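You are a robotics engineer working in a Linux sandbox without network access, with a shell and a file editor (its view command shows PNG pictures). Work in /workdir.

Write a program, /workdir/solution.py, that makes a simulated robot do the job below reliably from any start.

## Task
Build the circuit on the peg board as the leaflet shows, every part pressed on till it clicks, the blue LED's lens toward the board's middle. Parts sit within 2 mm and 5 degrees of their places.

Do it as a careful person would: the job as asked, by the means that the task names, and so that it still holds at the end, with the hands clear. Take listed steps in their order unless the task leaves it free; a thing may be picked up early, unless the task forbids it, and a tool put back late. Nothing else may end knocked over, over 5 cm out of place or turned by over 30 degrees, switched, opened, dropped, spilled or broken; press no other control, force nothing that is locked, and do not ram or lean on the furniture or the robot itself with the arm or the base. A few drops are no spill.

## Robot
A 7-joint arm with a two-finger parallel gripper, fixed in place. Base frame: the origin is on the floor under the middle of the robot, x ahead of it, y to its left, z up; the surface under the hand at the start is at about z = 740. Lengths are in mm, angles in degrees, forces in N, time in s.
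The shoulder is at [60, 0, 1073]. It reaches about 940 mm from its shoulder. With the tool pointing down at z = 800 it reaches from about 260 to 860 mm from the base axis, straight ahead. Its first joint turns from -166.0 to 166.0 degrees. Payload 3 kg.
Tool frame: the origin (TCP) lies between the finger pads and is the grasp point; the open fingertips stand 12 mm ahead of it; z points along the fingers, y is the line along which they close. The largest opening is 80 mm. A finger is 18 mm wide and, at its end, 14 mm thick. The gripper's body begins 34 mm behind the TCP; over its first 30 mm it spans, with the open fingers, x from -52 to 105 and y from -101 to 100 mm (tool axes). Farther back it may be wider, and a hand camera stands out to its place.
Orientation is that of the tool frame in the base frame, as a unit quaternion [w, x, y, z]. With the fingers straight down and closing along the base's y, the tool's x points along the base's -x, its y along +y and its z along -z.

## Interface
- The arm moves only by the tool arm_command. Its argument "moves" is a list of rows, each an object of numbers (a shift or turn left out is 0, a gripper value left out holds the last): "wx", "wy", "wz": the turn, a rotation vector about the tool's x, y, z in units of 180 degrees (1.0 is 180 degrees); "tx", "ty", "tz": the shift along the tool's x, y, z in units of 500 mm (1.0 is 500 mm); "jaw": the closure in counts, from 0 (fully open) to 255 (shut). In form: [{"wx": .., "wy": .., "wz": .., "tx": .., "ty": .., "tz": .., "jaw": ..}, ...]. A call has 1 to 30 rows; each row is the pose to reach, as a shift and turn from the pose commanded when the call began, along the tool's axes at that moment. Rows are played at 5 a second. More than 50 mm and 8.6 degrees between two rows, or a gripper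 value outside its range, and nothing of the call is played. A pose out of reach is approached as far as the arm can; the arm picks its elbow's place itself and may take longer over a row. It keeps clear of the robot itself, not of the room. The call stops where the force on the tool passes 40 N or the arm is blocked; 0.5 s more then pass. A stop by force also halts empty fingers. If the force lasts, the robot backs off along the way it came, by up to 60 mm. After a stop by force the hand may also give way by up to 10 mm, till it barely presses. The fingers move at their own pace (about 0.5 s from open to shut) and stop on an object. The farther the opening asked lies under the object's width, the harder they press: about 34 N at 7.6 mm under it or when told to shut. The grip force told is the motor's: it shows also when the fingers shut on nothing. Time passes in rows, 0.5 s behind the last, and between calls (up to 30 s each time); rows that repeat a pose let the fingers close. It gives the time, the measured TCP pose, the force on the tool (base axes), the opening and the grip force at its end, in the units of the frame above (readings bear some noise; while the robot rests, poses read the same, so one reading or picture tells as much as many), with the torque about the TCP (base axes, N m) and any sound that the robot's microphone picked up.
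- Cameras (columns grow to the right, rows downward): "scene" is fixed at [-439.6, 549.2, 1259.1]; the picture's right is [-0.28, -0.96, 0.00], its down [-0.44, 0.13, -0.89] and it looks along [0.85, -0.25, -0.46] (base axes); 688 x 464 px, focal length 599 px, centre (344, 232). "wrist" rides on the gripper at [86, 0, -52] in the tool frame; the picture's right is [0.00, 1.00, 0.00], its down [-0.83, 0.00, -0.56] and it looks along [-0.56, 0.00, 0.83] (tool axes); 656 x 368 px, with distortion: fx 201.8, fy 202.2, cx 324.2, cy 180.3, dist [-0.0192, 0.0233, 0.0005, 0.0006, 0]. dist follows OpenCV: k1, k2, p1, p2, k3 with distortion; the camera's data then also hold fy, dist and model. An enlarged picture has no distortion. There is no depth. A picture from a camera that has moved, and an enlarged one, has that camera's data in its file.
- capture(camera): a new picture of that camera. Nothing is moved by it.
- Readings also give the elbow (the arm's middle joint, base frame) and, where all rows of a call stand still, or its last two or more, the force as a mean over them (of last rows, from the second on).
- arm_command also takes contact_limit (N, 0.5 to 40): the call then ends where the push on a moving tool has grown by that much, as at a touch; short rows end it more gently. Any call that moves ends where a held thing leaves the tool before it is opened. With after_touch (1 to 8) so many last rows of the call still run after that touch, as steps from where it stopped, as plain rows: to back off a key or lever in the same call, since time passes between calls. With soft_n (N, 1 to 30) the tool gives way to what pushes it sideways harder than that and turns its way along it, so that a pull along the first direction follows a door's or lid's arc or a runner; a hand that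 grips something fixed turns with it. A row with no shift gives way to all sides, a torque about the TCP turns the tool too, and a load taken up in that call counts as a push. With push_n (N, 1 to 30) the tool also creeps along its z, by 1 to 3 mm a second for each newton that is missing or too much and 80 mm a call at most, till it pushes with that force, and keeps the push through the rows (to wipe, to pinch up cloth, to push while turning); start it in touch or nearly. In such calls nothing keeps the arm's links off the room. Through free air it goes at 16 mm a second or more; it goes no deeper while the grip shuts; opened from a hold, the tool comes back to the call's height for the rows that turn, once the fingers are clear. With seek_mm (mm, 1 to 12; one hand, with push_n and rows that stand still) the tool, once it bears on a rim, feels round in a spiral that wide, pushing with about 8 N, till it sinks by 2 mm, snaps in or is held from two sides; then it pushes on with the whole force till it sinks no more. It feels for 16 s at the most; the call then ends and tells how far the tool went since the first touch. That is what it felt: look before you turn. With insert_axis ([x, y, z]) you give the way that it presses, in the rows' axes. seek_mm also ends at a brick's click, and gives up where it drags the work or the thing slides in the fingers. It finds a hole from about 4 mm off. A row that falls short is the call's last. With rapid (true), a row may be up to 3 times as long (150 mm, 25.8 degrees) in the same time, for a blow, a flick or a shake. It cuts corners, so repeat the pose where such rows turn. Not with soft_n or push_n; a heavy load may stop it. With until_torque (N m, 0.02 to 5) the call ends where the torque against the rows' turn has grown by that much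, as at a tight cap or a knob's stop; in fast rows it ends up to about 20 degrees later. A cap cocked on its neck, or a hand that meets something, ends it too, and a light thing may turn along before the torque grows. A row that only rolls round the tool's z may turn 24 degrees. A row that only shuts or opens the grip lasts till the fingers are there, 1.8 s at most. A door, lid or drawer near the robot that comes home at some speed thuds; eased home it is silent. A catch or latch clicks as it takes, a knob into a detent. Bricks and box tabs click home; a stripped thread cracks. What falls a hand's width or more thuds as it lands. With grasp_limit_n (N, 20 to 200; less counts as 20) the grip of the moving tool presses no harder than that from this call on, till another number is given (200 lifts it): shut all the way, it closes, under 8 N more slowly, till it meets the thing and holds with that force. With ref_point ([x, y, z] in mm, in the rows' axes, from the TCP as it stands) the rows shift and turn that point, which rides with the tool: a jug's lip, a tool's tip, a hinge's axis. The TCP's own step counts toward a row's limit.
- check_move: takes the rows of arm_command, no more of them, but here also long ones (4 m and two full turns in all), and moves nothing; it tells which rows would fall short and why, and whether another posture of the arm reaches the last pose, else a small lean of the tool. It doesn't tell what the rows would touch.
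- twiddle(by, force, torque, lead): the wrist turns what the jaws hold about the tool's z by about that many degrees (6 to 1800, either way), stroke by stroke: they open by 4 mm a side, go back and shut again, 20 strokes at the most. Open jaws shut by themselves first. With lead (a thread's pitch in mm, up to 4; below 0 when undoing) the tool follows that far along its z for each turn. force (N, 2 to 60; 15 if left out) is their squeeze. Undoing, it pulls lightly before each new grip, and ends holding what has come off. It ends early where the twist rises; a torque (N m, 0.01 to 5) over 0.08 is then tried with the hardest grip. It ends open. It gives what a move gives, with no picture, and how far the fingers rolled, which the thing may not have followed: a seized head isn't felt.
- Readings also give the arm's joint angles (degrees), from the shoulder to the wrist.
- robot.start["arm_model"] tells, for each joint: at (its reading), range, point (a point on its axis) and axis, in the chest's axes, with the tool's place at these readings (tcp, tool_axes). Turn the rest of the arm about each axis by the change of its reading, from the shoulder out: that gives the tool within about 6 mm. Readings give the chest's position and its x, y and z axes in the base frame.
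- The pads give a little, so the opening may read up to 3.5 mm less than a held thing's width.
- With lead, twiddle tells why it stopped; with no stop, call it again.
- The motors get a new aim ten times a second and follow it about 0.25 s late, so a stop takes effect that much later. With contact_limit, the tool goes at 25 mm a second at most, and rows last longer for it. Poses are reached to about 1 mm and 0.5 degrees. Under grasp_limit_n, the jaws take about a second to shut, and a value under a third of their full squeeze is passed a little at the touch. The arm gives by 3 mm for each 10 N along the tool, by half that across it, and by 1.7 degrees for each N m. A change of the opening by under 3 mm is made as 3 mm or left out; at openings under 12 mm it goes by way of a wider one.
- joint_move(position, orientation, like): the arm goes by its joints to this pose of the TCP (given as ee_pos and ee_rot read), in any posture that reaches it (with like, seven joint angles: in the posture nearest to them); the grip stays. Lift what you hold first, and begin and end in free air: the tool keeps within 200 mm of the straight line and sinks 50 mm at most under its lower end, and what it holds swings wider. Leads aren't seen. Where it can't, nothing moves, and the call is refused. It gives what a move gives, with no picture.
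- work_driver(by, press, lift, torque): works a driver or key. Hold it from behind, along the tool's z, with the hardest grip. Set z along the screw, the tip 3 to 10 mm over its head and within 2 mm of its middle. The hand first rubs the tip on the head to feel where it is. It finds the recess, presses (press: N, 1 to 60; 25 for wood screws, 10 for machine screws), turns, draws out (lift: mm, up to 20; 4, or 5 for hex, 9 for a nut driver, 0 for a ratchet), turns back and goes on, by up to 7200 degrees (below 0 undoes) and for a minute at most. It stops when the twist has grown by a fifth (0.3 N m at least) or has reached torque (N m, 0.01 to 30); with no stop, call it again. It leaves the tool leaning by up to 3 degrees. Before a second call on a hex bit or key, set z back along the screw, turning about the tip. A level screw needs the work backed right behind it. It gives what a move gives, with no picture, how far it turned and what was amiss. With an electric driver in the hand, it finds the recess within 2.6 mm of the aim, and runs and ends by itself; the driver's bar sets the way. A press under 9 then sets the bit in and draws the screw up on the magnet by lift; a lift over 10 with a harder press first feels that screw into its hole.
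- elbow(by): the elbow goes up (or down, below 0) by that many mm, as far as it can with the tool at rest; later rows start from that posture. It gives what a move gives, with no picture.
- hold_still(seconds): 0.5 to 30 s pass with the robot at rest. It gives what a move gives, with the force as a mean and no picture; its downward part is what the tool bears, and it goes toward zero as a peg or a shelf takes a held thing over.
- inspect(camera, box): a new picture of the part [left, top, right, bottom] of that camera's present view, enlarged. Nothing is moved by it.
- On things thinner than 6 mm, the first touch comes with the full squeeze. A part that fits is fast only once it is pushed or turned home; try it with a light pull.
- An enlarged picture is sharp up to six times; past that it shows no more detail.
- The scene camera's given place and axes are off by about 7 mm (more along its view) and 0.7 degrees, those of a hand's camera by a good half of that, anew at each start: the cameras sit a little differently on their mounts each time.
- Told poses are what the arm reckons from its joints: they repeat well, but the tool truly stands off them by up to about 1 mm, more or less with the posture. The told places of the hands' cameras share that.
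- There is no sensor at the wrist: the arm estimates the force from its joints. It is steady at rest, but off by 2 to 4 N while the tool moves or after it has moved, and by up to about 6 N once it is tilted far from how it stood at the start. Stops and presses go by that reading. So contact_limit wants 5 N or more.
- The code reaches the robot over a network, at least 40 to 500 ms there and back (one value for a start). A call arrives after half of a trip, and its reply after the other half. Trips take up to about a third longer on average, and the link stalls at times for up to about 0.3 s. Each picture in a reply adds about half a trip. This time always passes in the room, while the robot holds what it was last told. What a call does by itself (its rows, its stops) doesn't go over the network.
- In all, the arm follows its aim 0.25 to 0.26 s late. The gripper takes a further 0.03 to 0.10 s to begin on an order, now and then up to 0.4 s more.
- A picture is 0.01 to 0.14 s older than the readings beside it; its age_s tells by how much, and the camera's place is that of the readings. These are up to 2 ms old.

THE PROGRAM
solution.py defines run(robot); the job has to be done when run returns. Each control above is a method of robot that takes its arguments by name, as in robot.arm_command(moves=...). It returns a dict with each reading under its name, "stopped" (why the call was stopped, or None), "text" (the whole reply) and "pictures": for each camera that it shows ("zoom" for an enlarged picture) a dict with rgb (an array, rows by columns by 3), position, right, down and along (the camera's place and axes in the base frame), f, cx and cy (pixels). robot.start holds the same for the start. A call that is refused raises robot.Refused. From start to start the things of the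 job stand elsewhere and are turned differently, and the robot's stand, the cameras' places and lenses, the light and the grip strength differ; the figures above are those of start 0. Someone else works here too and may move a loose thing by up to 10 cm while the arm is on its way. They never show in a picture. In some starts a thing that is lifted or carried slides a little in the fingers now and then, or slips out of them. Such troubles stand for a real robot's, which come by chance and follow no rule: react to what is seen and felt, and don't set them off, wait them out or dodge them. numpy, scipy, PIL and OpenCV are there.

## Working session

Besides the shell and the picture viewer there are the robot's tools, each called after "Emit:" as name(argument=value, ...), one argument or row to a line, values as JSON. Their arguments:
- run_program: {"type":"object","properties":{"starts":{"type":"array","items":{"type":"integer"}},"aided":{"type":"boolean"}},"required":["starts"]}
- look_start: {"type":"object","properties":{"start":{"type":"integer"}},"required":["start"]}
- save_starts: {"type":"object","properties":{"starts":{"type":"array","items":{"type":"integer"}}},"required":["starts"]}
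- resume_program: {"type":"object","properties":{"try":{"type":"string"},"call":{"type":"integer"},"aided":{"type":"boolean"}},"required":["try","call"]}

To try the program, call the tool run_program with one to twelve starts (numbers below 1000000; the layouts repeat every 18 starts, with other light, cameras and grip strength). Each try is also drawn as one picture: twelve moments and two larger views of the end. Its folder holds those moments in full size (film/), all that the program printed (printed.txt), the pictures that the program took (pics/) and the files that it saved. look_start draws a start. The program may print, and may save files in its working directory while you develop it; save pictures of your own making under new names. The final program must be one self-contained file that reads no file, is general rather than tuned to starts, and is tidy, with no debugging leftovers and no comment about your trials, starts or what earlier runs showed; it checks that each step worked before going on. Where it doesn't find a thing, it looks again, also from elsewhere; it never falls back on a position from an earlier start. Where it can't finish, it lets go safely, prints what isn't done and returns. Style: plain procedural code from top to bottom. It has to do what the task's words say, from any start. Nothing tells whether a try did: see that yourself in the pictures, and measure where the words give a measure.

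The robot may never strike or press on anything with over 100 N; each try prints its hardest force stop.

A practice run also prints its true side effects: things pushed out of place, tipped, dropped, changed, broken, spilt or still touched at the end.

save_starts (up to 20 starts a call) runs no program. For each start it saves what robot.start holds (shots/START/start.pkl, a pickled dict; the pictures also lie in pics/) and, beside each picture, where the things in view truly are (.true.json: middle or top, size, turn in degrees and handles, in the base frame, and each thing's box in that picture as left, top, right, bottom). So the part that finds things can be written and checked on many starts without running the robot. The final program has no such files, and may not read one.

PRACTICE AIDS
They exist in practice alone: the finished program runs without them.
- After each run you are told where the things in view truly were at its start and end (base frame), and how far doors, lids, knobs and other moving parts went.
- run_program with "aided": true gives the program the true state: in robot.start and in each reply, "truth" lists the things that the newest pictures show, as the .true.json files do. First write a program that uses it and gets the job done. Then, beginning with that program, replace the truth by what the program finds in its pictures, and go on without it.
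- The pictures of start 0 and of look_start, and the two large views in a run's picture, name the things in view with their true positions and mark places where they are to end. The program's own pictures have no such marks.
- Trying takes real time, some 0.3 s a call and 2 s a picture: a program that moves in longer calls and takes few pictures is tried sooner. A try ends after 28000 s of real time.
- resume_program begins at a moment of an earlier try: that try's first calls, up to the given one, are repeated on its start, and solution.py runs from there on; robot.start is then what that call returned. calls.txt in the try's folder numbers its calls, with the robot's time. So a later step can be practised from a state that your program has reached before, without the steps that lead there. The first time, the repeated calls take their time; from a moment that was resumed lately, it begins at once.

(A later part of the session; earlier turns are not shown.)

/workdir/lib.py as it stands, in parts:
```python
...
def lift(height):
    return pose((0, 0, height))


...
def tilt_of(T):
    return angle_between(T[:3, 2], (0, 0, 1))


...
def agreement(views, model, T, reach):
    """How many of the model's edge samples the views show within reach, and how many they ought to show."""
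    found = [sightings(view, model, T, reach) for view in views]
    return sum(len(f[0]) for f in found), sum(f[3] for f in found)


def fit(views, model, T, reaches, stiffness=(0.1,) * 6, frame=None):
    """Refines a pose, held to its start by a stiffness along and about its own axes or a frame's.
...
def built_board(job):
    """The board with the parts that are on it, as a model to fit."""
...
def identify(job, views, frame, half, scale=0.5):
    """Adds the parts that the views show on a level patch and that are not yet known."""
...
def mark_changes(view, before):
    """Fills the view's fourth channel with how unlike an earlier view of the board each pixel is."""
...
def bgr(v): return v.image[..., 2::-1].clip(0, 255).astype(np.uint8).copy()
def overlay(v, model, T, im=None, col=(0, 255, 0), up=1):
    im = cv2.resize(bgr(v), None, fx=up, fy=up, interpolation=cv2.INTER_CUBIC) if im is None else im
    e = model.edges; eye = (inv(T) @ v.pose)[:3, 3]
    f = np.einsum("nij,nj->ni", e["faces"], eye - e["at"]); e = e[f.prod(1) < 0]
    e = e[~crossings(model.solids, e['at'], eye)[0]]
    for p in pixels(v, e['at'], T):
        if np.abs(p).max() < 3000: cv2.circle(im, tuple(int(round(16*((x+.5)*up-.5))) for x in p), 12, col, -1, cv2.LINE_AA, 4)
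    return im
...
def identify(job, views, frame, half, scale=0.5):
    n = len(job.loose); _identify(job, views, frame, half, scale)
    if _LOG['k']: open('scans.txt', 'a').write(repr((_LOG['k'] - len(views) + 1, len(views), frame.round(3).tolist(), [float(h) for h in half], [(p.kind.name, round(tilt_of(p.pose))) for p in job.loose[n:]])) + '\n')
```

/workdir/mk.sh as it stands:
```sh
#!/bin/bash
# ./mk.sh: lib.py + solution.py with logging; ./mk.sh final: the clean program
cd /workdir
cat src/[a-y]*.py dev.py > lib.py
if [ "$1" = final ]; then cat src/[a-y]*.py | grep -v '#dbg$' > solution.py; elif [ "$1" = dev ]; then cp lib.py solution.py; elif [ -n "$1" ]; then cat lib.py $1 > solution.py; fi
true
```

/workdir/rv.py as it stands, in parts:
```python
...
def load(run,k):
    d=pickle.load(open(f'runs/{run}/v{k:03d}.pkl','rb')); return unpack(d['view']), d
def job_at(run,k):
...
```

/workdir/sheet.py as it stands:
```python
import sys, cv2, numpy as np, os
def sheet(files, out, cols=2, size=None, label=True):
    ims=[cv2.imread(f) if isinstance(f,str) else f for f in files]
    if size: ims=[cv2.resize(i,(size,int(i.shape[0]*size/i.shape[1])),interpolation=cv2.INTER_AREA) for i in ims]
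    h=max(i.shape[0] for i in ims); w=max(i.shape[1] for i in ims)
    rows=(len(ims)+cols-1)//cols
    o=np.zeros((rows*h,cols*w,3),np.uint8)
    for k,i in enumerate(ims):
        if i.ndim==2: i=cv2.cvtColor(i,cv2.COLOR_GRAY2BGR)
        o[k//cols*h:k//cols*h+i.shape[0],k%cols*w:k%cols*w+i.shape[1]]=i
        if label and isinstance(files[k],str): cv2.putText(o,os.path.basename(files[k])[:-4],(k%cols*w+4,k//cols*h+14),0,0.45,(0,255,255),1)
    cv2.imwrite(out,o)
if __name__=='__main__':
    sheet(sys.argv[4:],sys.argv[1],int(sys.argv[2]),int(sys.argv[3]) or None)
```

```bash
cd /workdir && cat src/j_plan.py src/k_act.py
```

```text
# ---------------------------------------------------------------- planning grips

HOVER = 28.0  # how far short of a grip the tool stops to look


def obstacles(job, but=None):
    others = [part for part in job.loose if part is not but]
    return scenery(job) + (job.clutter if job.doubt < 3 else []) + solids_of(others) + solids_of(job.done, job.board)


def has_room(job, T, opening, solids, least=0.8):
    """Whether the hand can come to T along its fingers, and leave it upward, among the solids."""
    return (all(clearance(fingers(P, opening) + placed(P, BODY), solids, least) >= least
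                for P in (T, lift(9) @ T, T @ lift(-HOVER)))
            and clearance(placed(T, BODY), solids, 3) >= 3 and reachable(job, T) and reachable(job, lift(50) @ T))


def opening_for(job, part, hold, T, solids):
    """The widest handy opening with which the hand has room to take the part at T, or None."""
    own = solids_of([part])
    for spare in (9, 4.5):
        opening = min(80, hold.width + spare)
        if has_room(job, T, opening, solids) and clearance(fingers(T, opening) + placed(T, BODY), own, 1) > 0.7:
            closed = fingers(T, hold.width + 2.5)
            return opening if clearance(closed, own, 1) > -0.2 else None
    return None


def squared(held, hold):
    """A part's pose in the tool's frame once the pads have centred and squared it."""
    across, centre = held[:3, :3] @ hold.axis, apply(held, hold.centre)
    spin = np.degrees(np.cross(across, (0, np.sign(across[1]), 0)))
    return step(np.r_[centre * (1, 0, 1), spin]) @ pose(-centre) @ held


def twisting(job, *poses):
    return np.abs(np.diff([lean_and_twist(job, T)[1] for T in poses])).sum()


def distrust(job, T):
    """An extra cost for tool poses like those that have failed."""
    return 4 * sum(norm(T[:3, 3] - F[:3, 3]) < 5 and norm(unstep(inv(F) @ T)[3:]) < 12 for F in job.failed)


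def plan_direct(job, place):
    """A grip across a loose part that takes it straight to the place, or None."""
    options = []
    for part in [part for part in job.loose if part.kind is place.kind and tilt_of(part.pose) < 20]:
        roll = np.degrees(np.arcsin(part.pose[2, 1]))
        flips = (0,) if part.kind in (BATTERY, LED) else (0, 180)
        holds = [hold for hold in part.kind.holds if hold.cost < 1.5]
        for hold, side, flip, depth in product(holds, (90, -90), flips, (8.9, 9.6)):
            level = part.pose @ pose(hold.centre) @ turn("x", -roll * (abs(roll) < 5) * hold.axis[1])
            T = level @ turn("z", heading(hold.axis) + side) @ DOWN @ lift(-depth)
            seat = place.pose @ turn("z", flip)
            there = job.board @ seat @ inv(squared(inv(T) @ part.pose, hold))
            cost = 2 * hold.cost + 2 * (depth - 8.9) + twisting(job, aim_of(job), T, there) / 150 + distrust(job, T)
            cost += 0.1 * max(0, (inv(part.pose) @ T)[1, 0] * part.kind.middle)
            if distrust(job, T) < 8:
                options.append(SimpleNamespace(part=part, kind=part.kind, hold=hold, tool=T, seat=seat, there=there, cost=cost))
    for grip in sorted(options, key=lambda grip: grip.cost):
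        solids = obstacles(job, grip.part)
        grip.opening = opening_for(job, grip.part, grip.hold, grip.tool, solids)
        if grip.opening and has_room(job, grip.there, grip.hold.width + 5, solids):
            return grip
    return None


def uprighted(kind, held, T, opening):
    """The best way to stand a held part on level ground: its cost, and the tool's pose over the origin."""
    part = T @ held
    tilt, axis = tilt_of(part), unit(np.cross(part[:3, 2], (0, 0, 1)))
    angles = np.linspace(0, tilt, 2 + int(tilt / 3))
    turns = Rotation.from_rotvec(np.outer(angles, axis), degrees=True).as_matrix() @ T[:3, :3]
    ups = turns[:, 2].T
    tips = np.vstack([s.corners for s in fingers(np.eye(4), opening)])
    foot = (apply(held, kind.corners) @ ups).min(0) - 0.5
    low = np.min([foot, (tips @ ups).min(0) - 1, (np.vstack([s.corners for s in BODY]) @ ups).min(0) - 3.5], 0)
    left, drop, top_heavy = tilt - angles, foot - low, kind in (LAMP, MOTOR)
    cost = np.where(left > 25, 15 + 0.1 * (tilt + angles if top_heavy else left), (0.3 if top_heavy else 0.05) * left)
    cost += 0.7 * drop + 100 * (drop > (2 if top_heavy else 7)) + 2 * (1 + ups[2])
    cost += 0 if top_heavy else 4 * np.clip(left - 97, 0, 5)  # it would fall on its back
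    best = np.argmin(cost)
    middle = turns[best] @ apply(held, (0, kind.middle, 0))
    return cost[best], pose((-middle[0], -middle[1], -low[best]), turns[best])


def plan_transfer(job, parts):
    """The best grip of any sort for taking one of these parts to a free spot, or None."""
    options = []
    for part in parts:
        for hold in part.kind.holds:
            across = part.pose[:3, :3] @ hold.axis
            rise = np.degrees(np.arcsin(across[2]))
            askews = [askew for askew in {0, round(rise / 2), round(rise)} if abs(askew) < 26 > abs(rise - askew)]
            for askew, side, lean, aside, depth in product(askews, (1, -1), (-34, -27, -20, -10, 0, 10, 20, 30, 38, 44, 50),
                                                           (0, 3, -3, 5.5, -5.5), (5, 8.9, 10, 11)):
                cost = (hold.cost + abs(askew) / 8 + abs(rise - askew) / 12 + abs(lean) / 15 + abs(aside) / 5
                        + 1.5 * max(0, depth - 8.5))
                shape = (heading(side * across) - 90, side * (rise - askew), lean, aside,
                         depth - hold.width / 2 * np.sin(np.radians(abs(askew))))
                options.append((cost, part, hold, shape))
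    best, solids = None, {id(part): obstacles(job, part) for part in parts}
    for cost, part, hold, (twist, roll, lean, aside, depth) in sorted(options, key=lambda option: option[0]):
        if best and cost > best.cost:
            break
        T = (pose(apply(part.pose, hold.centre)) @ turn("z", twist) @ turn("x", roll) @ DOWN @ turn("y", lean)
             @ pose((-aside, 0, -depth)))
        if apply(T, prism(rectangle(8.2, hold.width / 2 + 16), 12))[:, 2].min() < job.table + 0.8:
            continue
        cost += uprighted(part.kind, squared(inv(T) @ part.pose, hold), T, hold.width + 8)[0] + distrust(job, T)
        if cost < (best.cost if best else 100):
            opening = opening_for(job, part, hold, T, solids[id(part)])
            if opening:
                best = SimpleNamespace(part=part, kind=part.kind, hold=hold, tool=T, opening=opening, cost=cost)
    return best


def plan_landing(job, kind, held, opening, scale=0.25):
    """The tool's pose for setting the held part down on a near, free and level spot, or None."""
    here, solids = aim_of(job), obstacles(job)
    upright = uprighted(kind, held, here, opening)[1]
    taken = plan_mask(job, solids[len(job.grounds):], scale) | plan_mask(job, job.tall, scale, 80)
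    spots, rooms = [], []
    for k, ground in enumerate(job.grounds):
        if kind.size[1] < 7 or norm(ground.colour - job.white) > 0.14:
            free = plan_mask(job, [ground.solid], scale) & ~taken
            free &= ~plan_mask(job, [mat.solid for mat in job.grounds[k + 1:]], scale)
            room = cv2.distanceTransform(np.uint8(free), cv2.DIST_L2, 5) / scale
            wide = (room > 30) & (np.indices(room.shape) % 4 == 0).all(0)
            for spot, space in zip(on_plan(job, wide, scale), room[wide]):
                if 380 < radius(job, spot) < 720:
                    spots.append((norm(spot - here[:3, 3]) - 6 * min(space, 75), pose((*spot[:2], ground.top)), room))
    for least, (_, spot, room) in product((28, 16), sorted(spots, key=lambda s: s[0])[:150]):
        poses = [spot @ turn("z", angle) @ upright for angle in range(0, 360, 30)]
        for T in sorted(poses, key=lambda T: twisting(job, here, T)):
            at = (apply(inv(job.plan) @ T @ held, kind.corners)[:, :2] + SPAN) * scale
            if sample(room, at[None]).min() > least and not distrust(job, T) and has_room(job, T, opening, solids, 0.5):
                return T
    return None


def room_over(job, board, place):
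    """How far the hand stays from the leaflet and the walls as it presses a part on at this place."""
    return clearance(placed(board @ place.pose @ lift(7) @ DOWN, BODY[:1]), job.tall, 20)


def plan_shift(job):
    """The least shift of the board that leaves the hand room over all open places, or None."""
    others = [mat.solid for mat in job.grounds[1:]] + job.tall + solids_of(job.loose) + job.clutter
    for least, length in product((12, 5), (8, 16, 24, 32, 40)):
        for angle in sorted(range(-180, 180, 15), key=abs):
            shift = pose(apply(turn("z", angle), -length * job.plan[:3, 1]))
            board = placed(shift @ job.board, BOARD.solids)
            if (all(room_over(job, shift @ job.board, place) > least for place in job.todo) and clearance(board, others) > 1
                    and outside(job.grounds[0].solid, board[0].corners * (1, 1, 0) + (0, 0, job.table - 10)).max() < 15):
                return shift
    return None


# ---------------------------------------------------------------- handling the parts

LYING = (0.1, 0.1, 30, 30, 30, 0.1)  # the stiffness of a thing that can only slide on the table


def holding(job):
    return job.load.hold.width - 4.5 < job.reading["opening"] < job.load.hold.width + 3.5


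def rise(job):
    """Draws the tool back along its fingers, and up to its height for travelling."""
    start = aim_of(job)
    if start[2, 3] < job.table + OVER - 1:
        back = start if job.load else start @ lift(-HOVER)
        top = lift(max(0, job.table + OVER - back[2, 3])) @ back
        play(job, line(job, start, back, 10) + line(job, back, top, 20) + [top])


def let_go(job):
    set_jaws(job, min(80, max(job.reading["opening"], job.load.hold.width) + 6))
    job.load = None
    rise(job)


def on_board(job, part):
    return (np.abs(apply(inv(job.board), part.pose[:3, 3])[:2]) < (160, 118)).all()


def sight_part(job, part):
    """A loose part's pose as seen from close by, or None if it no longer lies there."""
    view = look(job, apply(part.pose, 1.25 * part.kind.corners))
    mark_things(job, view)
    for model in (part.kind, part.kind.print):
        T = fit([view], model, part.pose, (4, 2, 1, 0.6), LYING, np.eye(4))[0]
        agreed, sought = agreement([view], model, T, 1)
        share = agreed / max(sought, 1)  #dbg
        note("hover", round(share, 2), unstep(inv(part.pose) @ T)[[0, 1, 5]], pic=(view, model, T) if share < 0.7 else None)  #dbg
        if agreed > 0.55 * sought and norm(T[:3, 3] - part.pose[:3, 3]) < 4:
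            return T
    return part.pose if on_board(job, part) or job.doubt > 2 else None


def reach_in(job, T):
    """Brings the open fingers to T, minding what they touch. True if they got there."""
    if settle(job, T @ lift(-14)) and move(job, T, stride=7, contact_limit=10):
        settle(job, T)
    if norm(tool_pose(job)[:3, 3] - T[:3, 3]) > 1.5: note("descent failed", str(job.reading["stopped"])[:30], unstep(inv(T) @ tool_pose(job)), job.miss, np.round(job.reading["joint angles"]))  #dbg
    return norm(tool_pose(job)[:3, 3] - T[:3, 3]) < 2.2


def pick(job, grip):
    """Takes the part as planned if it still lies there, and lifts it."""
    part = grip.part
    job.loose = [other for other in job.loose if other is not part]
    job.failed.append(grip.tool)
    T = sight_part(job, part) if travel(job, grip.tool @ lift(-HOVER), grip.opening) else None
    if T is None or not reach_in(job, T @ inv(part.pose) @ grip.tool):
        return False
    job.load, grip.held = grip, squared(inv(tool_pose(job)) @ T, grip.hold)
    set_jaws(job, 0, grasp_limit_n=60)
    note("gripped", job.reading["opening"], job.reading["gripper_force"], grip.held[:3, 3])  #dbg
    if holding(job):
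        rise(job)
    if holding(job) and tool_pose(job)[2, 3] > job.table + OVER - 20:
        job.failed.pop()
        return True
    note("lift failed", job.reading["stopped"], job.reading["opening"])  #dbg
    let_go(job)
    return False


def set_down(job):
    """Sets the held part down on a free spot, as upright as it can be, and looks how it lies. False if it got lost."""
    kind, held = job.load.kind, job.load.held
    for _ in range(3):
        T = plan_landing(job, kind, held, min(80, job.load.hold.width + 6))
        T = job.load.tool if T is None else T
        note("landing", (T @ held)[:3, 3], "tilt", round(tilt_of(T @ held)), "lean", round(180 - tilt_of(T)))  #dbg
        if travel(job, lift(14) @ T) or not holding(job):
            break
        job.failed.append(T)
    arrived = holding(job)
    if arrived:
        move(job, T, stride=3, contact_limit=8)
    note("set down", arrived, str(job.reading["stopped"])[:50], job.reading["opening"], unstep(inv(T) @ tool_pose(job))[:3], np.round(job.reading["joint angles"]))  #dbg
    let_go(job)
    if arrived:
        scan(job, np.r_[apply(T @ held, (0, kind.middle, 0))[:2], job.table + 10], np.full(2, max(kind.size) + 25))
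    return arrived


def sight_load(job):
    """Measures how the part sits in the fingers. False if it has slid too far to be pressed on."""
    kind, held = job.load.kind, job.load.held
    view = look(job, apply(tool_pose(job) @ held, np.clip(1.3 * kind.corners, -55, 55)), past_load=False)

    def tried(x, z, pitch, stiffness):
        start = view.tool @ pose((x, 0, z)) @ pose(held[:3, 3]) @ turn("y", pitch) @ pose(-held[:3, 3]) @ held
        return fit([view], kind.print, start, (3, 2, 1, 0.6), (0.1, 2, 1.5 * stiffness, 0.3, 5 * stiffness, 3), view.tool)

    T, share = tried(0, -0.5, 0, 1)
    if share < 0.8:
        slid = max((tried(*start, 0.3) for start in product((0, 3, -3, 6, -6), (-2, 2), (0, 6, -6))), key=lambda f: f[1])
        note("  slid?", round(share, 2), round(slid[1], 2))  #dbg
        T, share = slid if slid[1] > share + 0.1 else (T, share)
    now = inv(view.tool) @ T
    note("  in hand", round(share, 2), (now - held)[:3, 3], unstep(now @ inv(held))[3:], pic=(view, kind.print, T) if share < 0.8 else None)  #dbg
    if share < 0.55:
        return False
    across, sockets = now[:3, :3] @ job.load.hold.axis, apply(now, (0, 0, -PLATE))
    roll, pitch = np.degrees(np.arctan(across[2] / across[1])), unstep(now @ inv(held))[4]
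    job.load.held = pose(sockets) @ turn("x", -np.clip(roll, -3, 3)) @ pose(-sockets) @ now  # the studs forgive that much
    return abs(pitch) < 4 and abs(roll) < 11


def press(job, T, force=31.0):
    """Presses straight down with the force from T, where the part would be home, and lets up. True if it snapped."""
    job.heard = ""
    if not settle(job, lift(3.5) @ T):
        return False
    T, outward = lift(-3.5) @ aim_of(job), unit((T[:3, 3] - job.shoulder)[:2])

    def sunk(depths):
        """The arm leans outward as it presses, which aiming inward makes up for."""
        return [pose(np.r_[-0.22 * max(depth, 0) * outward, -depth]) @ T for depth in depths]

    depth, goal = -3.5, force / 3
    for _ in range(4):
        steps = [*np.arange(depth + 1, 1.5, 1.0), *np.arange(max(depth + 1.5, 2), goal, 1.5)]
        through = play(job, sunk(steps + [goal] * 3), pressing=True)
        missing = force - job.reading["ft_force"][2]
        note("press", round(goal, 1), job.heard, str(job.reading["stopped"])[:30], job.reading["ft_force"], (tool_pose(job) - T)[2, 3].round(1))  #dbg
        if "snap" in job.heard or missing < 3 or job.load and not holding(job):
            break
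        depth, goal = (goal, min(19, goal + missing / 2)) if through else (0, goal)
    play(job, sunk([min(goal, 3), 0, 0] if through else [0, 0]), pressing=True)
    return "snap" in job.heard


def press_ends(job, kind, seat):
    """Presses a seated part on with a fingertip on each of its ends."""
    ways = [seat @ lift(12.5) @ turn("z", side) @ DOWN for side in (90, -90)]
    T = min(ways, key=lambda T: twisting(job, aim_of(job), T))
    snapped = travel(job, lift(12) @ T, min(70, 2 * kind.studs[-1] - 14)) and press(job, T)
    rise(job)
    return snapped


def bring_over(job):
    """Brings the held part close over its place, following the board if that is moved. Gives the place's pose, or None."""
    for _ in range(3):
        T = job.board @ job.load.seat @ inv(job.load.held)
        if not has_room(job, lift(1.5) @ T, job.load.hold.width + 5, obstacles(job), 0):
            note("no room there")  #dbg
            return None
        if not (travel(job, lift(job.table + OVER - T[2, 3]) @ T) and holding(job)):
            return None
        high = sight_board(job, [look(job, [T[:3, 3]], 1)])
        if high is not None:
            T = high @ job.load.seat @ inv(job.load.held)
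            if not (move(job, lift(9) @ T, stride=20) and holding(job)):
                note("lowering failed", str(job.reading["stopped"])[:40], job.miss)  #dbg
                return None
            low = sight_board(job, [look(job, [T[:3, 3]], 1)])
            if low is not None:
                return high @ step(unstep(inv(high) @ low) / 2) @ job.load.seat
        if not follow_board(job):
            return None
    return None


def press_on(job):
    """Carries the held part to its place and presses it on. False if it is still loose, in the hand or not."""
    kind = job.load.kind
    for offset in (0, 1.2, -1.2):
        seat = bring_over(job)
        if seat is None or not sight_load(job):
            break
        T = seat @ inv(job.load.held) @ pose((offset, 0, 0))
        if not has_room(job, T, job.load.hold.width + 5, solids_of(job.done, job.board) + job.tall, 0):
            note("no room as held")  #dbg
            break
        if kind is BATTERY:  # it cannot be held over its studs
            press(job, T, 7)
            let_go(job)
            if press_ends(job, kind, seat):
                return True
            job.loose.append(SimpleNamespace(kind=kind, pose=lift(1) @ seat))
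            return False
        if press(job, T):
            note("  truth", (inv(tool_pose(job)) @ seat - job.load.held)[:3, 3])  #dbg
            let_go(job)
            return True
    rise(job)
    return False


def shift_board(job):
    """Draws the board clear of the leaflet, by a link that is fast on it."""
    shift = plan_shift(job)
    note("== shift board", shift if shift is None else shift[:3, 3])  #dbg
    links = [place for place in job.done if place.kind in (TWO, THREE, SIX) and shift is not None]
    for place, side in product(sorted(links, key=lambda place: norm(place.pose[:2, 3])), (0, 180)):
        grip = place.pose @ turn("z", side) @ DOWN @ lift(-7.5)
        solids = scenery(job) + solids_of([other for other in job.done if other is not place], job.board)
        if has_room(job, job.board @ grip, 20, solids) and travel(job, lift(HOVER) @ job.board @ grip, 20):
            board = sight_board(job, [look(job, [job.board[:3, 3]], 1)])
            if board is None or not reach_in(job, board @ grip):
                return False
            set_jaws(job, 0)
            move(job, shift @ aim_of(job), stride=3, contact_limit=20)
            note("shifted", job.reading["stopped"], job.reading["ft_force"], job.reading["opening"])  #dbg
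            job.board = pose((tool_pose(job) - board @ grip)[:3, 3] * (1, 1, 0)) @ job.board
            set_jaws(job, 20)
            rise(job)
            job.reference = look_over_board(job)
            return True
    return False
```

```bash
cd /workdir && ls runs | tail -12; cat rv.py t29.py t30.py rs.py; grep -n -v "board 0\.\|^[0-9]* *check 0.[5-9]" runs/024_start35/log.txt | sed -n '60,175p' | cut -c1-220
```

```text
021_start28
021_start29
022_start25
022_start28
023_start30
023_start31
023_start32
023_start34
024_start24
024_start27
024_start31
024_start35
from lib import *
import pickle, glob, sys
KINDS={k.name:k for k in (TWO,THREE,SIX,RESISTOR,SWITCH,FUSE,LED,CAPACITOR,LAMP,MOTOR,BATTERY)}
def load(run,k):
    d=pickle.load(open(f'runs/{run}/v{k:03d}.pkl','rb')); return unpack(d['view']), d
def job_at(run,k):
    v,d=load(run,k); s=int(run.split('start')[1])%18
    start=pickle.load(open(f'shots/{s}/start.pkl','rb'))
    job=new_job(SimpleNamespace(start=start)); st=dict(d['state'])
    st['loose']=[SimpleNamespace(kind=KINDS[n],pose=T) for n,T in st['loose']]
    st['done']=[p for p in places_of_circuit() if p.name in st['done']]
    for p in st['done']:
        if 'seats' in st: p.pose=st['seats'][d['state']['done'].index(p.name)]
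    job.todo=[p for p in job.todo if p.name not in [q.name for q in st['done']]]
    vars(job).update(st); job.aim=v.tool; job.shift=np.zeros(3)
    return job,v
def listing(run,a=1,b=999):
    for f in sorted(glob.glob(f'runs/{run}/v*.pkl'))[a-1:b]:
        d=pickle.load(open(f,'rb')); print(f[-7:-4],'n',d['n'],'t',round(d['time']),'f',round(d['view']['f']),d['view']['tool'][:3,3].round(),len(d['state']['loose']),len(d['state']['done']))
if __name__=='__main__': listing(sys.argv[1],int(sys.argv[2]),int(sys.argv[3]))
from rv import *
run='023_start31'
job,v=job_at(run,94)
views=[load(run,k)[0] for k in (94,95)]; ref=[load(run,k)[0] for k in (77,78)]
for v in views+ref: v.board=fit([v],built_board(job),job.board,(4,2,1,.6),(.1,.1,3,10,10,.1))[0]
for v,b in zip(views,ref): mark_changes(v,b); print(unstep(inv(inv(b.board)@b.pose)@inv(v.board)@v.pose))
job.loose=[]
identify(job,views,job.board@lift(4),(180,140))
ims=[]
for v,b in zip(views,ref):
    im=bgr(v)
    for p in job.loose: overlay(v,p.kind,p.pose,im); print(p.kind.name,(inv(job.board)@p.pose)[:3,3],agreement(views,p.kind,p.pose,.6))
    ims.append(np.hstack([im,cv2.cvtColor(v.image[...,3].astype(np.uint8),cv2.COLOR_GRAY2BGR)]))
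job,v=job_at(run,93); mark_things(job,v)
ims.append(np.hstack([cv2.imread(f'runs/{run}/o001.jpg'),cv2.cvtColor(v.image[...,3].astype(np.uint8),cv2.COLOR_GRAY2BGR)]))
cv2.imwrite('view/b.jpg',np.vstack(ims))
from rs import *
run,k=sys.argv[1].split(':')
job,V,t=pair(run,int(k))
frame=pose((*t[:2],job.table)); half=np.full(2,85.)
sl=unexplained(V,solids_of(job.loose),frame,half,.5)
blob=blobs_of(sl[:3].max(0)>0,37)[int(sys.argv[2]) if len(sys.argv)>2 else 0]
G=guesses(sl,cv2.dilate(np.uint8(blob),square(3))>0,frame,half,.5)
R=[]
for kind,T0 in G:
    T=fit(V,kind.contour,T0,(7,4,2),(0.1,0.1,0.3,0.2,0.5,0.1))[0]
    for name,re in (('a',(2,1,.6)),('b',(4,2,1,.6))):
        T2=fit(V,kind,T,re)[0]; a,s=agreement(V,kind,T2,.6)
        R.append((2*a-s,a,s,name,kind,T2,round(tilt_of(T0)),round(tilt_of(T)),agreement(V,kind.print,T2,.6)))
R.sort(key=lambda r:-r[0])
for r in R[:8]: print(r[:4],r[4].name,r[5][:3,3].round(1),r[6:],round(tilt_of(r[5])),(apply(r[5],r[4].corners)[:,2].min()-job.table).round(1))
ims=[overlay(v,R[0][4],R[0][5]) for v in V]+[cv2.cvtColor(v.image[...,3].astype(np.uint8),cv2.COLOR_GRAY2BGR) for v in V]
sheet(ims,'view/a.jpg',2,656)
"""replay of scans: python rs.py RUN k1 k2 ... (first view of each pair)"""
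from rv import *
import lib
from sheet import sheet
def centre(v,z):
    h,w=v.clear.shape; d=v.pose[:3,:3]@np.r_[(np.array([w,h])/2-v.centre)/v.f,1]; return v.pose[:3,3]+d*(z-v.pose[2,3])/d[2]
def pair(run,k):
    job,a=job_at(run,k); b,_=load(run,k+1); V=[a,b]
    for v in V: mark_things(job,v)
    return job,V,(centre(a,job.table+10)+centre(b,job.table+10))/2
def replay(run,k,half=(75,100)):
    job,V,t=pair(run,k); n=len(job.loose)
    lib.look_from_two_sides=lambda *a: V
    lib.scan(job,t,np.array(half,float))
    return job,V,job.loose[n:]
def show(V,parts):
    ims=[]
    for v in V:
        im=bgr(v)
        for p in parts:
            overlay(v,p.kind,p.pose,im); cv2.putText(im,p.kind.name[:6],tuple(int(x) for x in pixels(v,p.pose[:3,3])),0,.5,(0,255,255),1)
        ims.append(im)
    return ims
if __name__=='__main__':
    ims=[]
    for a in sys.argv[1:]:
        run,k=a.split(':'); job,V,new=replay(run,int(k)); print(a,[(p.kind.name,p.pose[:3,3].round().tolist(),round(tilt_of(p.pose))) for p in new]); ims+=show(V,new)
    sheet(ims,'view/a.jpg',2,656)
92:411 == transfer battery [258. 818. 755.] tilt 3 [1. 0. 0.] [ 0. 29.  5.] 67.8 cost 4.4 lean 34
93:416 hover 0.55 [-0.6  -1.67 -1.1 ] [1]
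94:416 hover 0.79 [-0.48  0.23 -2.63]
95:424 gripped 59.2 35.7 [32.82 -0.   -4.27]
96:426 landing [357.51 617.7  748.63] tilt 0 lean 36
97:435 elbow [  44.   69.   35.   53.  -18.   98. -150.] [  46.   67.   29.   53.  -12.   98. -152.]
98:439 set down True None 58.9 [-0.42  0.07 -0.97] [  48.   74.   28.   49.  -14.   95. -154.]
99:447 == direct battery T2-R2 [358. 619. 748.] 0.0 67.8
100:452 hover 0.87 [-0.37  1.1  -0.04]
101:460 gripped 58.9 36.3 [29.18 -0.   14.22]
104:474   in hand 1.0 [ 0.43  0.04 -0.3 ] [ 0.01 -0.06 -0.03]
105:481 press 2.3  None [-3.3  0.8  4.8] 0.2
106:489 press 10.3 snap None [-1.3  1.5 18.3] -0.4
110:497 == direct two-stud link Q2-R2 [272. 566. 749.] 0.0 22.0
111:501 hover 1.0 [-0.31  0.13 -0.09]
112:506 gripped 12.2 36.4 [0.08 0.   6.51]
115:515   in hand 0.96 [ 0.67  0.1  -0.61] [-0.06  0.05 -0.2 ]
116:525 press 10.3 snap None [-4.6 -1.7 17.6] 0.5
117:527   truth [-0.48 -0.22  0.47]
121:534 == direct switch P2-P4 [727. 244. 754.] 0.0 31.2
122:539 hover 1.0 [0.24 0.54 0.02]
123:545 gripped 21.1 36.0 [ 0.26 -0.    7.85]
126:555   in hand 0.95 [ 0.38 -0.06 -1.16] [-3.18  0.28  0.06]
127:565 press 10.3 snap None [-3.2 -2.6 19.6] -0.7
128:567   truth [ 0.04 -0.52 -0.55]
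131:575   check 1.0 [ 0.06 -0.26  0.12  0.44] switch P2-P4
132:575 == direct fuse V2-V4 [657. 165. 754.] 0.0 31.2
133:580 hover 1.0 [ 0.2  -0.29  0.01]
134:587 gripped 21.4 35.7 [0.1  0.   6.75]
137:596   in hand 0.96 [-0.05  0.31 -1.47] [6.04 0.29 0.02]
138:607 press 10.3 snap None [-3.  -1.5 19.4] -0.1
139:609   truth [ 0.44 -0.03 -0.5 ]
143:619 == direct resistor P5-R5 [692. 205. 754.] 0.0 31.2
144:622 hover 1.0 [0.31 0.32 0.01]
145:628 gripped 21.4 36.1 [0.44 0.   6.65]
148:638   in hand 0.95 [ 0.18 -0.13 -0.88] [-3.45  0.16 -0.05]
149:650 press 10.3 snap None [-4.3 -2.7 21. ] -0.4
150:653   truth [ 0.15  0.   -0.45]
154:661 == direct resistor P7-R7 [573. 214. 753.] 0.0 31.2
155:666 hover 1.0 [ 0.18  0.19 -0.04]
156:677 gripped 21.1 35.8 [-0.07  0.    7.72]
157:683 STOP stopped in row 8: the held thing left the tool; the commanded pose is  [446.66 380.52 823.3 ] [13.09  0.78 -0.55] [-1.6 -0.6 -0.3] 10 snap
158:683 travel stopped in row 8: the held thing left the tool; the commande [446.66 380.52 823.3 ] for [439.88 391.75 822.78] from [573.42 215.29 822.78] 0 [13.09  0.78 -0.55  0.03 -0.01  3.23] [ 33.  24.  11. 128.  -9. 
159:683 not placed 0.0 stopped in row 8: the held thing left the tool; the commande [447. 381. 823.]
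162:690 searched board []
164:727 stock 7 of 8 clutter 1 grounds 3 lacking {'resistor': 1}
165:727 == direct LED V5-T5 [669. 322. 754.] 0.0 31.2
166:734 hover 1.0 [ 0.08 -0.   -0.05]
167:739 gripped 21.1 35.8 [-0.27 -0.    6.9 ]
170:754   in hand 0.97 [ 0.14 -0.06 -0.41] [-3.99 -0.07  0.02]
171:767 press 10.3 snap None [-3.8 -4.6 21.3] 0.1
172:769   truth [-0.45 -0.25 -0.12]
176:779 == transfer resistor [715. 434. 752.] tilt 6 [0. 1. 0.] [-13.    0.   -2.1] 31.2 cost 2.8 lean 0
177:784 hover 1.0 [ 0.02  0.19 -0.01]
178:789 gripped 21.1 36.1 [-13.18   0.     8.32]
179:792 landing [669.51 346.64 754.63] tilt 0 lean 6
180:798 set down True None 21.1 [ 0.12 -0.4   0.17] [ 25.  48.   4.  96.  -2.  31. -24.]
183:814 searched board []
184:820 unwind [54. 19. 24. 93. -7. 80.  5.] [73. 18.  2. 93. -0. 79.  0.] None [-0.52 -0.21  0.11 -0.17  0.26 -0.05]
185:825 unwind [ 43.  18. -22.  94.   6.  79.  -4.] [25. 17. -0. 94.  0. 79. -0.] None [ 0.97 -0.74 -0.1  -0.    0.22 -0.03]
187:850 stock 6 of 7 clutter 1 grounds 3 lacking {'resistor': 1}
188:850 == direct resistor P7-R7 [670. 346. 755.] 0.0 31.2
189:854 hover 1.0 [-0.3   0.23 -0.  ]
190:858 gripped 21.1 35.3 [-0.11 -0.    7.39]
193:870   in hand 0.97 [-0.04  0.06 -0.12] [0.14 0.15 0.02]
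194:876 travel None [439.49 390.04 818.04] for [439.52 391.95 822.78] from [439.69 392.64 785.74] 0 [ 1.56  1.12  4.74 -0.39 -0.39  0.3 ] [ 23.  26.  21. 127. -18.  29. -66.]
197:883   in hand 0.94 [-0.81  0.02  0.29] [ 0.48  1.17 -0.09]
200:895   in hand 0.9 [ 0.43  0.03 -0.31] [0.44 0.67 0.  ]
201:909 press 10.3 snap None [-1.1  0.5 27.2] -0.6
202:912   truth [0.89 0.03 0.2 ]
205:923 unwind [ 32.  35.  24.  89. -22.  62. -61.] [ 50.  33.   2.  89.  -7.  60. -69.] None [ 0.62 -0.24  0.7  -0.19 -0.46 -0.2 ]
206:923   check 0.2 [ 0.32  0.01 -0.    0.4 ] resistor P7-R7
207:929   check 0.27 [ 0.57  0.04 -0.32 -0.06] resistor P7-R7
210:937 searched board []
212:967 stock 5 of 7 clutter 1 grounds 3 lacking {'resistor': 2}
213:971 == transfer lamp [766. 395. 759.] tilt 102 [1. 0. 0.] [ 0.  0. 12.] 20.8 cost 11.5 lean 27
214:977 elbow [ 54.  74. -37.  48.   9.  62.  84.] [ 50.  72. -28.  48.  -0.  62.  88.]
215:979 hover 0.85 [0.36 0.05 0.17]
216:985 gripped 10.9 36.1 [-14.9    0.    12.69]
217:987 landing [679.87 358.83 755.64] tilt 15 lean 61
218:998 set down True None 10.9 [-0.27 -0.02 -0.2 ] [ 57.  62. -20.  79. -53.  59. -50.]
221:1017 searched board []
223:1047 stock 5 of 7 clutter 1 grounds 3 lacking {'resistor': 2}
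224:1048 == direct lamp T7-V7 [679. 360. 754.] 0.0 31.2
225:1051 hover 0.97 [ 0.38 -0.17 -0.02]
226:1056 gripped 21.1 36.2 [-0.25 -0.    7.28]
229:1067   in hand 0.98 [ 0.1  -0.07 -1.06] [-3.24  0.05 -0.15]
230:1081 press 10.3 snap None [-4.4 -2.5 20.6] -0.4
231:1084   truth [-0.22 -0.32 -0.11]
235:1116 == transfer motor [855. 302. 758.] tilt 90 [0. 0. 1.] [28.   0.  -2.3] 19.2 cost 32.7 lean 10
236:1134 hover 0.53 [-1.63  0.27  0.  ] [2]
237:1134 hover 0.0 [ 0. -0.  0.] [3]
240:1142 searched board []
241:1149 unwind [57. 22. 22. 89. -8. 81.  5.] [74. 20.  2. 89. -0. 80.  0.] None [-0.07  0.53  0.12 -0.26  0.09 -0.15]
242:1153 unwind [ 44.  17. -23.  95.   6.  79.  -4.] [25. 16. -1. 95.  0. 78. -0.] None [-0.04 -0.53  0.3  -0.06  0.08  0.04]
244:1182 stock 4 of 6 clutter 1 grounds 3 lacking {'resistor': 2}
245:1206 == transfer motor [855. 302. 758.] tilt 89 [0. 0. 1.] [28.   0.  -2.3] 19.2 cost 32.7 lean 10
246:1225 hover 0.57 [ 0.03 -0.    0.  ] [5]
247:1229 gripped 8.6 35.7 [26.67 -2.3  14.32]
248:1231 landing [701.23 235.71 763.35] tilt 89 lean 10
249:1236 set down True None 8.6 [-0.24  0.04 -0.72] [   2.   44.   18.  108.  -32.   23. -144.]
252:1252 searched board []
253:1257 unwind [55. 16. 21. 97. -5. 78.  4.] [71. 15.  2. 97. -0. 78.  1.] None [ 0.14 -0.21  0.09 -0.03  0.    0.27]
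254:1261 unwind [ 43.  18. -21.  95.   6.  79.  -4.] [25. 17. -1. 95.  0. 79. -0.] None [-0.34 -0.71 -0.04  0.18  0.24 -0.2 ]
256:1288 stock 4 of 6 clutter 1 grounds 3 lacking {'resistor': 2}
257:1289 == transfer motor [702. 234. 759.] tilt 91 [1. 0. 0.] [ 0.  0. 17.] 28.8 cost 7.3 lean 27
258:1293 elbow [ 51.  54. -30.  82.  -0.  59. 112.] [ 47.  52. -25.  82.  -6.  59. 114.]
259:1295 hover 0.94 [ 0.79 -0.02 -0.  ]
260:1301 gripped 19.2 35.9 [-15.98  -0.    12.32]
261:1303 landing [720.12 282.64 755.31] tilt 3 lean 61
262:1310 set down True None 19.2 [0.15 0.34 0.17] [ 1. 61. 14. 79. 59. 61. 49.]
265:1326 searched board []
266:1332 unwind [55. 22. 23. 89. -8. 81.  6.] [73. 21.  2. 88. -1. 81.  1.] None [-0.59  0.18 -0.02  0.08  0.3   0.29]
267:1336 unwind [ 44.  18. -21.  94.   6.  79.  -4.] [26. 17.  0. 94. -0. 79.  0.] None [ 0.37 -0.61 -0.21  0.16  0.05  0.08]
269:1357 stock 4 of 6 clutter 1 grounds 3 lacking {'resistor': 2}
270:1358 == direct motor P9-R9 [720. 284. 754.] 0.0 31.2
```

```bash
cd /workdir && cat > t36.py <<'EOF'
"""search_board replay: python t36.py RUN now ref"""
from rv import *
run=sys.argv[1]; k=int(sys.argv[2]); r=int(sys.argv[3])
job,v=job_at(run,k)
views=[load(run,i)[0] for i in (k,k+1)]; ref=[load(run,i)[0] for i in (r,r+1)]
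for v in views+ref: v.board=fit([v],built_board(job),job.board,(4,2,1,.6),(.1,.1,3,10,10,.1))[0]
for v,b in zip(views,ref): mark_changes(v,b)
job.loose=[]
for h in (4,16): identify(job,views,job.board@lift(h),(180,140))
ims=[]
for v,b in zip(views,ref):
    im=bgr(v)
    for p in job.loose: overlay(v,p.kind,p.pose,im); print(p.kind.name,(inv(job.board)@p.pose)[:3,3],tilt_of(p.pose),agreement(views,p.kind,p.pose,.6))
    ims.append(np.hstack([im,cv2.cvtColor(v.image[...,3].astype(np.uint8),cv2.COLOR_GRAY2BGR)]))
cv2.imwrite('view/b.jpg',np.vstack(ims))
EOF
./mk.sh; python t36.py 024_start35 109 106; python rv.py 024_start35 104 160
```

```text
104 n 1 t 568 f 205 [485. 423. 789.] 8 11
105 n 1 t 568 f 483 [485. 423. 789.] 8 11
106 n 1 t 581 f 356 [401. 463. 952.] 8 11
107 n 1 t 582 f 352 [500. 532. 951.] 8 11
108 n 1 t 587 f 563 [571. 211. 789.] 7 12
109 n 1 t 603 f 354 [403. 464. 952.] 7 12
110 n 1 t 605 f 352 [501. 533. 951.] 7 12
111 n 1 t 610 f 205 [ 424.  421. 1140.] 7 12
112 n 1 t 612 f 205 [ 236.  603. 1071.] 7 12
113 n 1 t 615 f 205 [ 614.  232. 1071.] 7 12
114 n 1 t 619 f 425 [556. 322. 832.] 6 12
115 n 1 t 621 f 423 [484. 412. 832.] 6 12
116 n 1 t 625 f 583 [385. 767. 864.] 6 12
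117 n 1 t 626 f 579 [277. 805. 864.] 6 12
118 n 1 t 630 f 377 [467. 418. 872.] 7 12
119 n 1 t 632 f 375 [559. 303. 872.] 7 12
120 n 1 t 638 f 554 [670. 322. 788.] 6 12
121 n 1 t 650 f 205 [423. 516. 823.] 6 12
122 n 1 t 652 f 205 [423. 516. 789.] 6 12
123 n 1 t 652 f 488 [423. 516. 789.] 6 12
124 n 1 t 664 f 354 [402. 465. 952.] 6 12
125 n 1 t 666 f 352 [501. 533. 952.] 6 12
126 n 1 t 671 f 694 [707. 424. 787.] 5 13
127 n 1 t 688 f 377 [741. 319. 837.] 5 13
128 n 1 t 690 f 377 [683. 422. 836.] 5 13
129 n 1 t 694 f 354 [403. 465. 952.] 6 13
130 n 1 t 696 f 352 [501. 533. 952.] 6 13
131 n 1 t 699 f 205 [ 414.  417. 1140.] 6 13
132 n 1 t 703 f 205 [ 223.  591. 1070.] 6 13
133 n 1 t 707 f 205 [ 616.  255. 1070.] 6 13
134 n 1 t 711 f 425 [556. 321. 833.] 5 13
135 n 1 t 713 f 425 [483. 411. 832.] 5 13
136 n 1 t 717 f 588 [384. 767. 863.] 5 13
137 n 1 t 718 f 579 [276. 805. 865.] 5 13
138 n 1 t 722 f 377 [467. 418. 873.] 6 13
139 n 1 t 724 f 377 [558. 303. 873.] 6 13
140 n 1 t 728 f 554 [670. 346. 790.] 5 13
141 n 1 t 737 f 205 [439. 392. 823.] 5 13
142 n 1 t 739 f 205 [439. 391. 790.] 5 13
143 n 1 t 739 f 483 [439. 391. 790.] 5 13
144 n 1 t 744 f 205 [440. 392. 824.] 5 13
145 n 1 t 745 f 205 [440. 393. 790.] 5 13
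146 n 1 t 745 f 486 [440. 393. 790.] 5 13
147 n 1 t 749 f 205 [440. 390. 820.] 5 13
148 n 1 t 750 f 205 [440. 390. 786.] 5 13
149 n 1 t 750 f 501 [440. 390. 786.] 5 13
150 n 1 t 765 f 354 [402. 464. 952.] 5 13
151 n 1 t 767 f 352 [501. 532. 952.] 5 13
152 n 1 t 772 f 425 [434. 468. 854.] 5 13
153 n 1 t 773 f 427 [516. 388. 854.] 5 13
154 n 1 t 777 f 354 [402. 464. 952.] 5 13
155 n 1 t 778 f 352 [501. 533. 952.] 5 13
156 n 1 t 784 f 205 [ 406.  420. 1139.] 5 13
157 n 1 t 786 f 205 [ 197.  591. 1070.] 5 13
158 n 1 t 789 f 205 [ 626.  255. 1070.] 5 13
159 n 1 t 794 f 425 [568. 329. 831.] 4 13
160 n 1 t 795 f 422 [497. 419. 831.] 4 13
```

View /workdir/view/b.jpg

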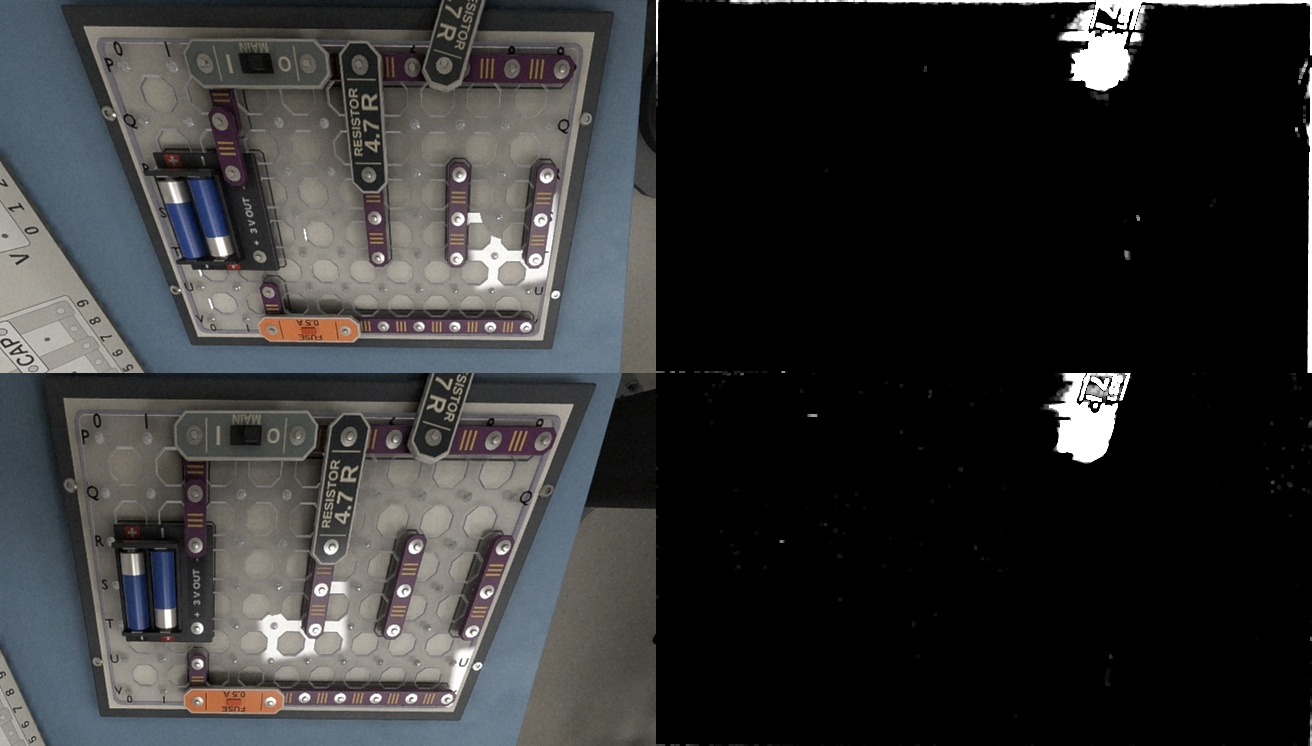

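```bash
cd /workdir && python t36.py 024_start35 154 124
```

```text
(no output)
```

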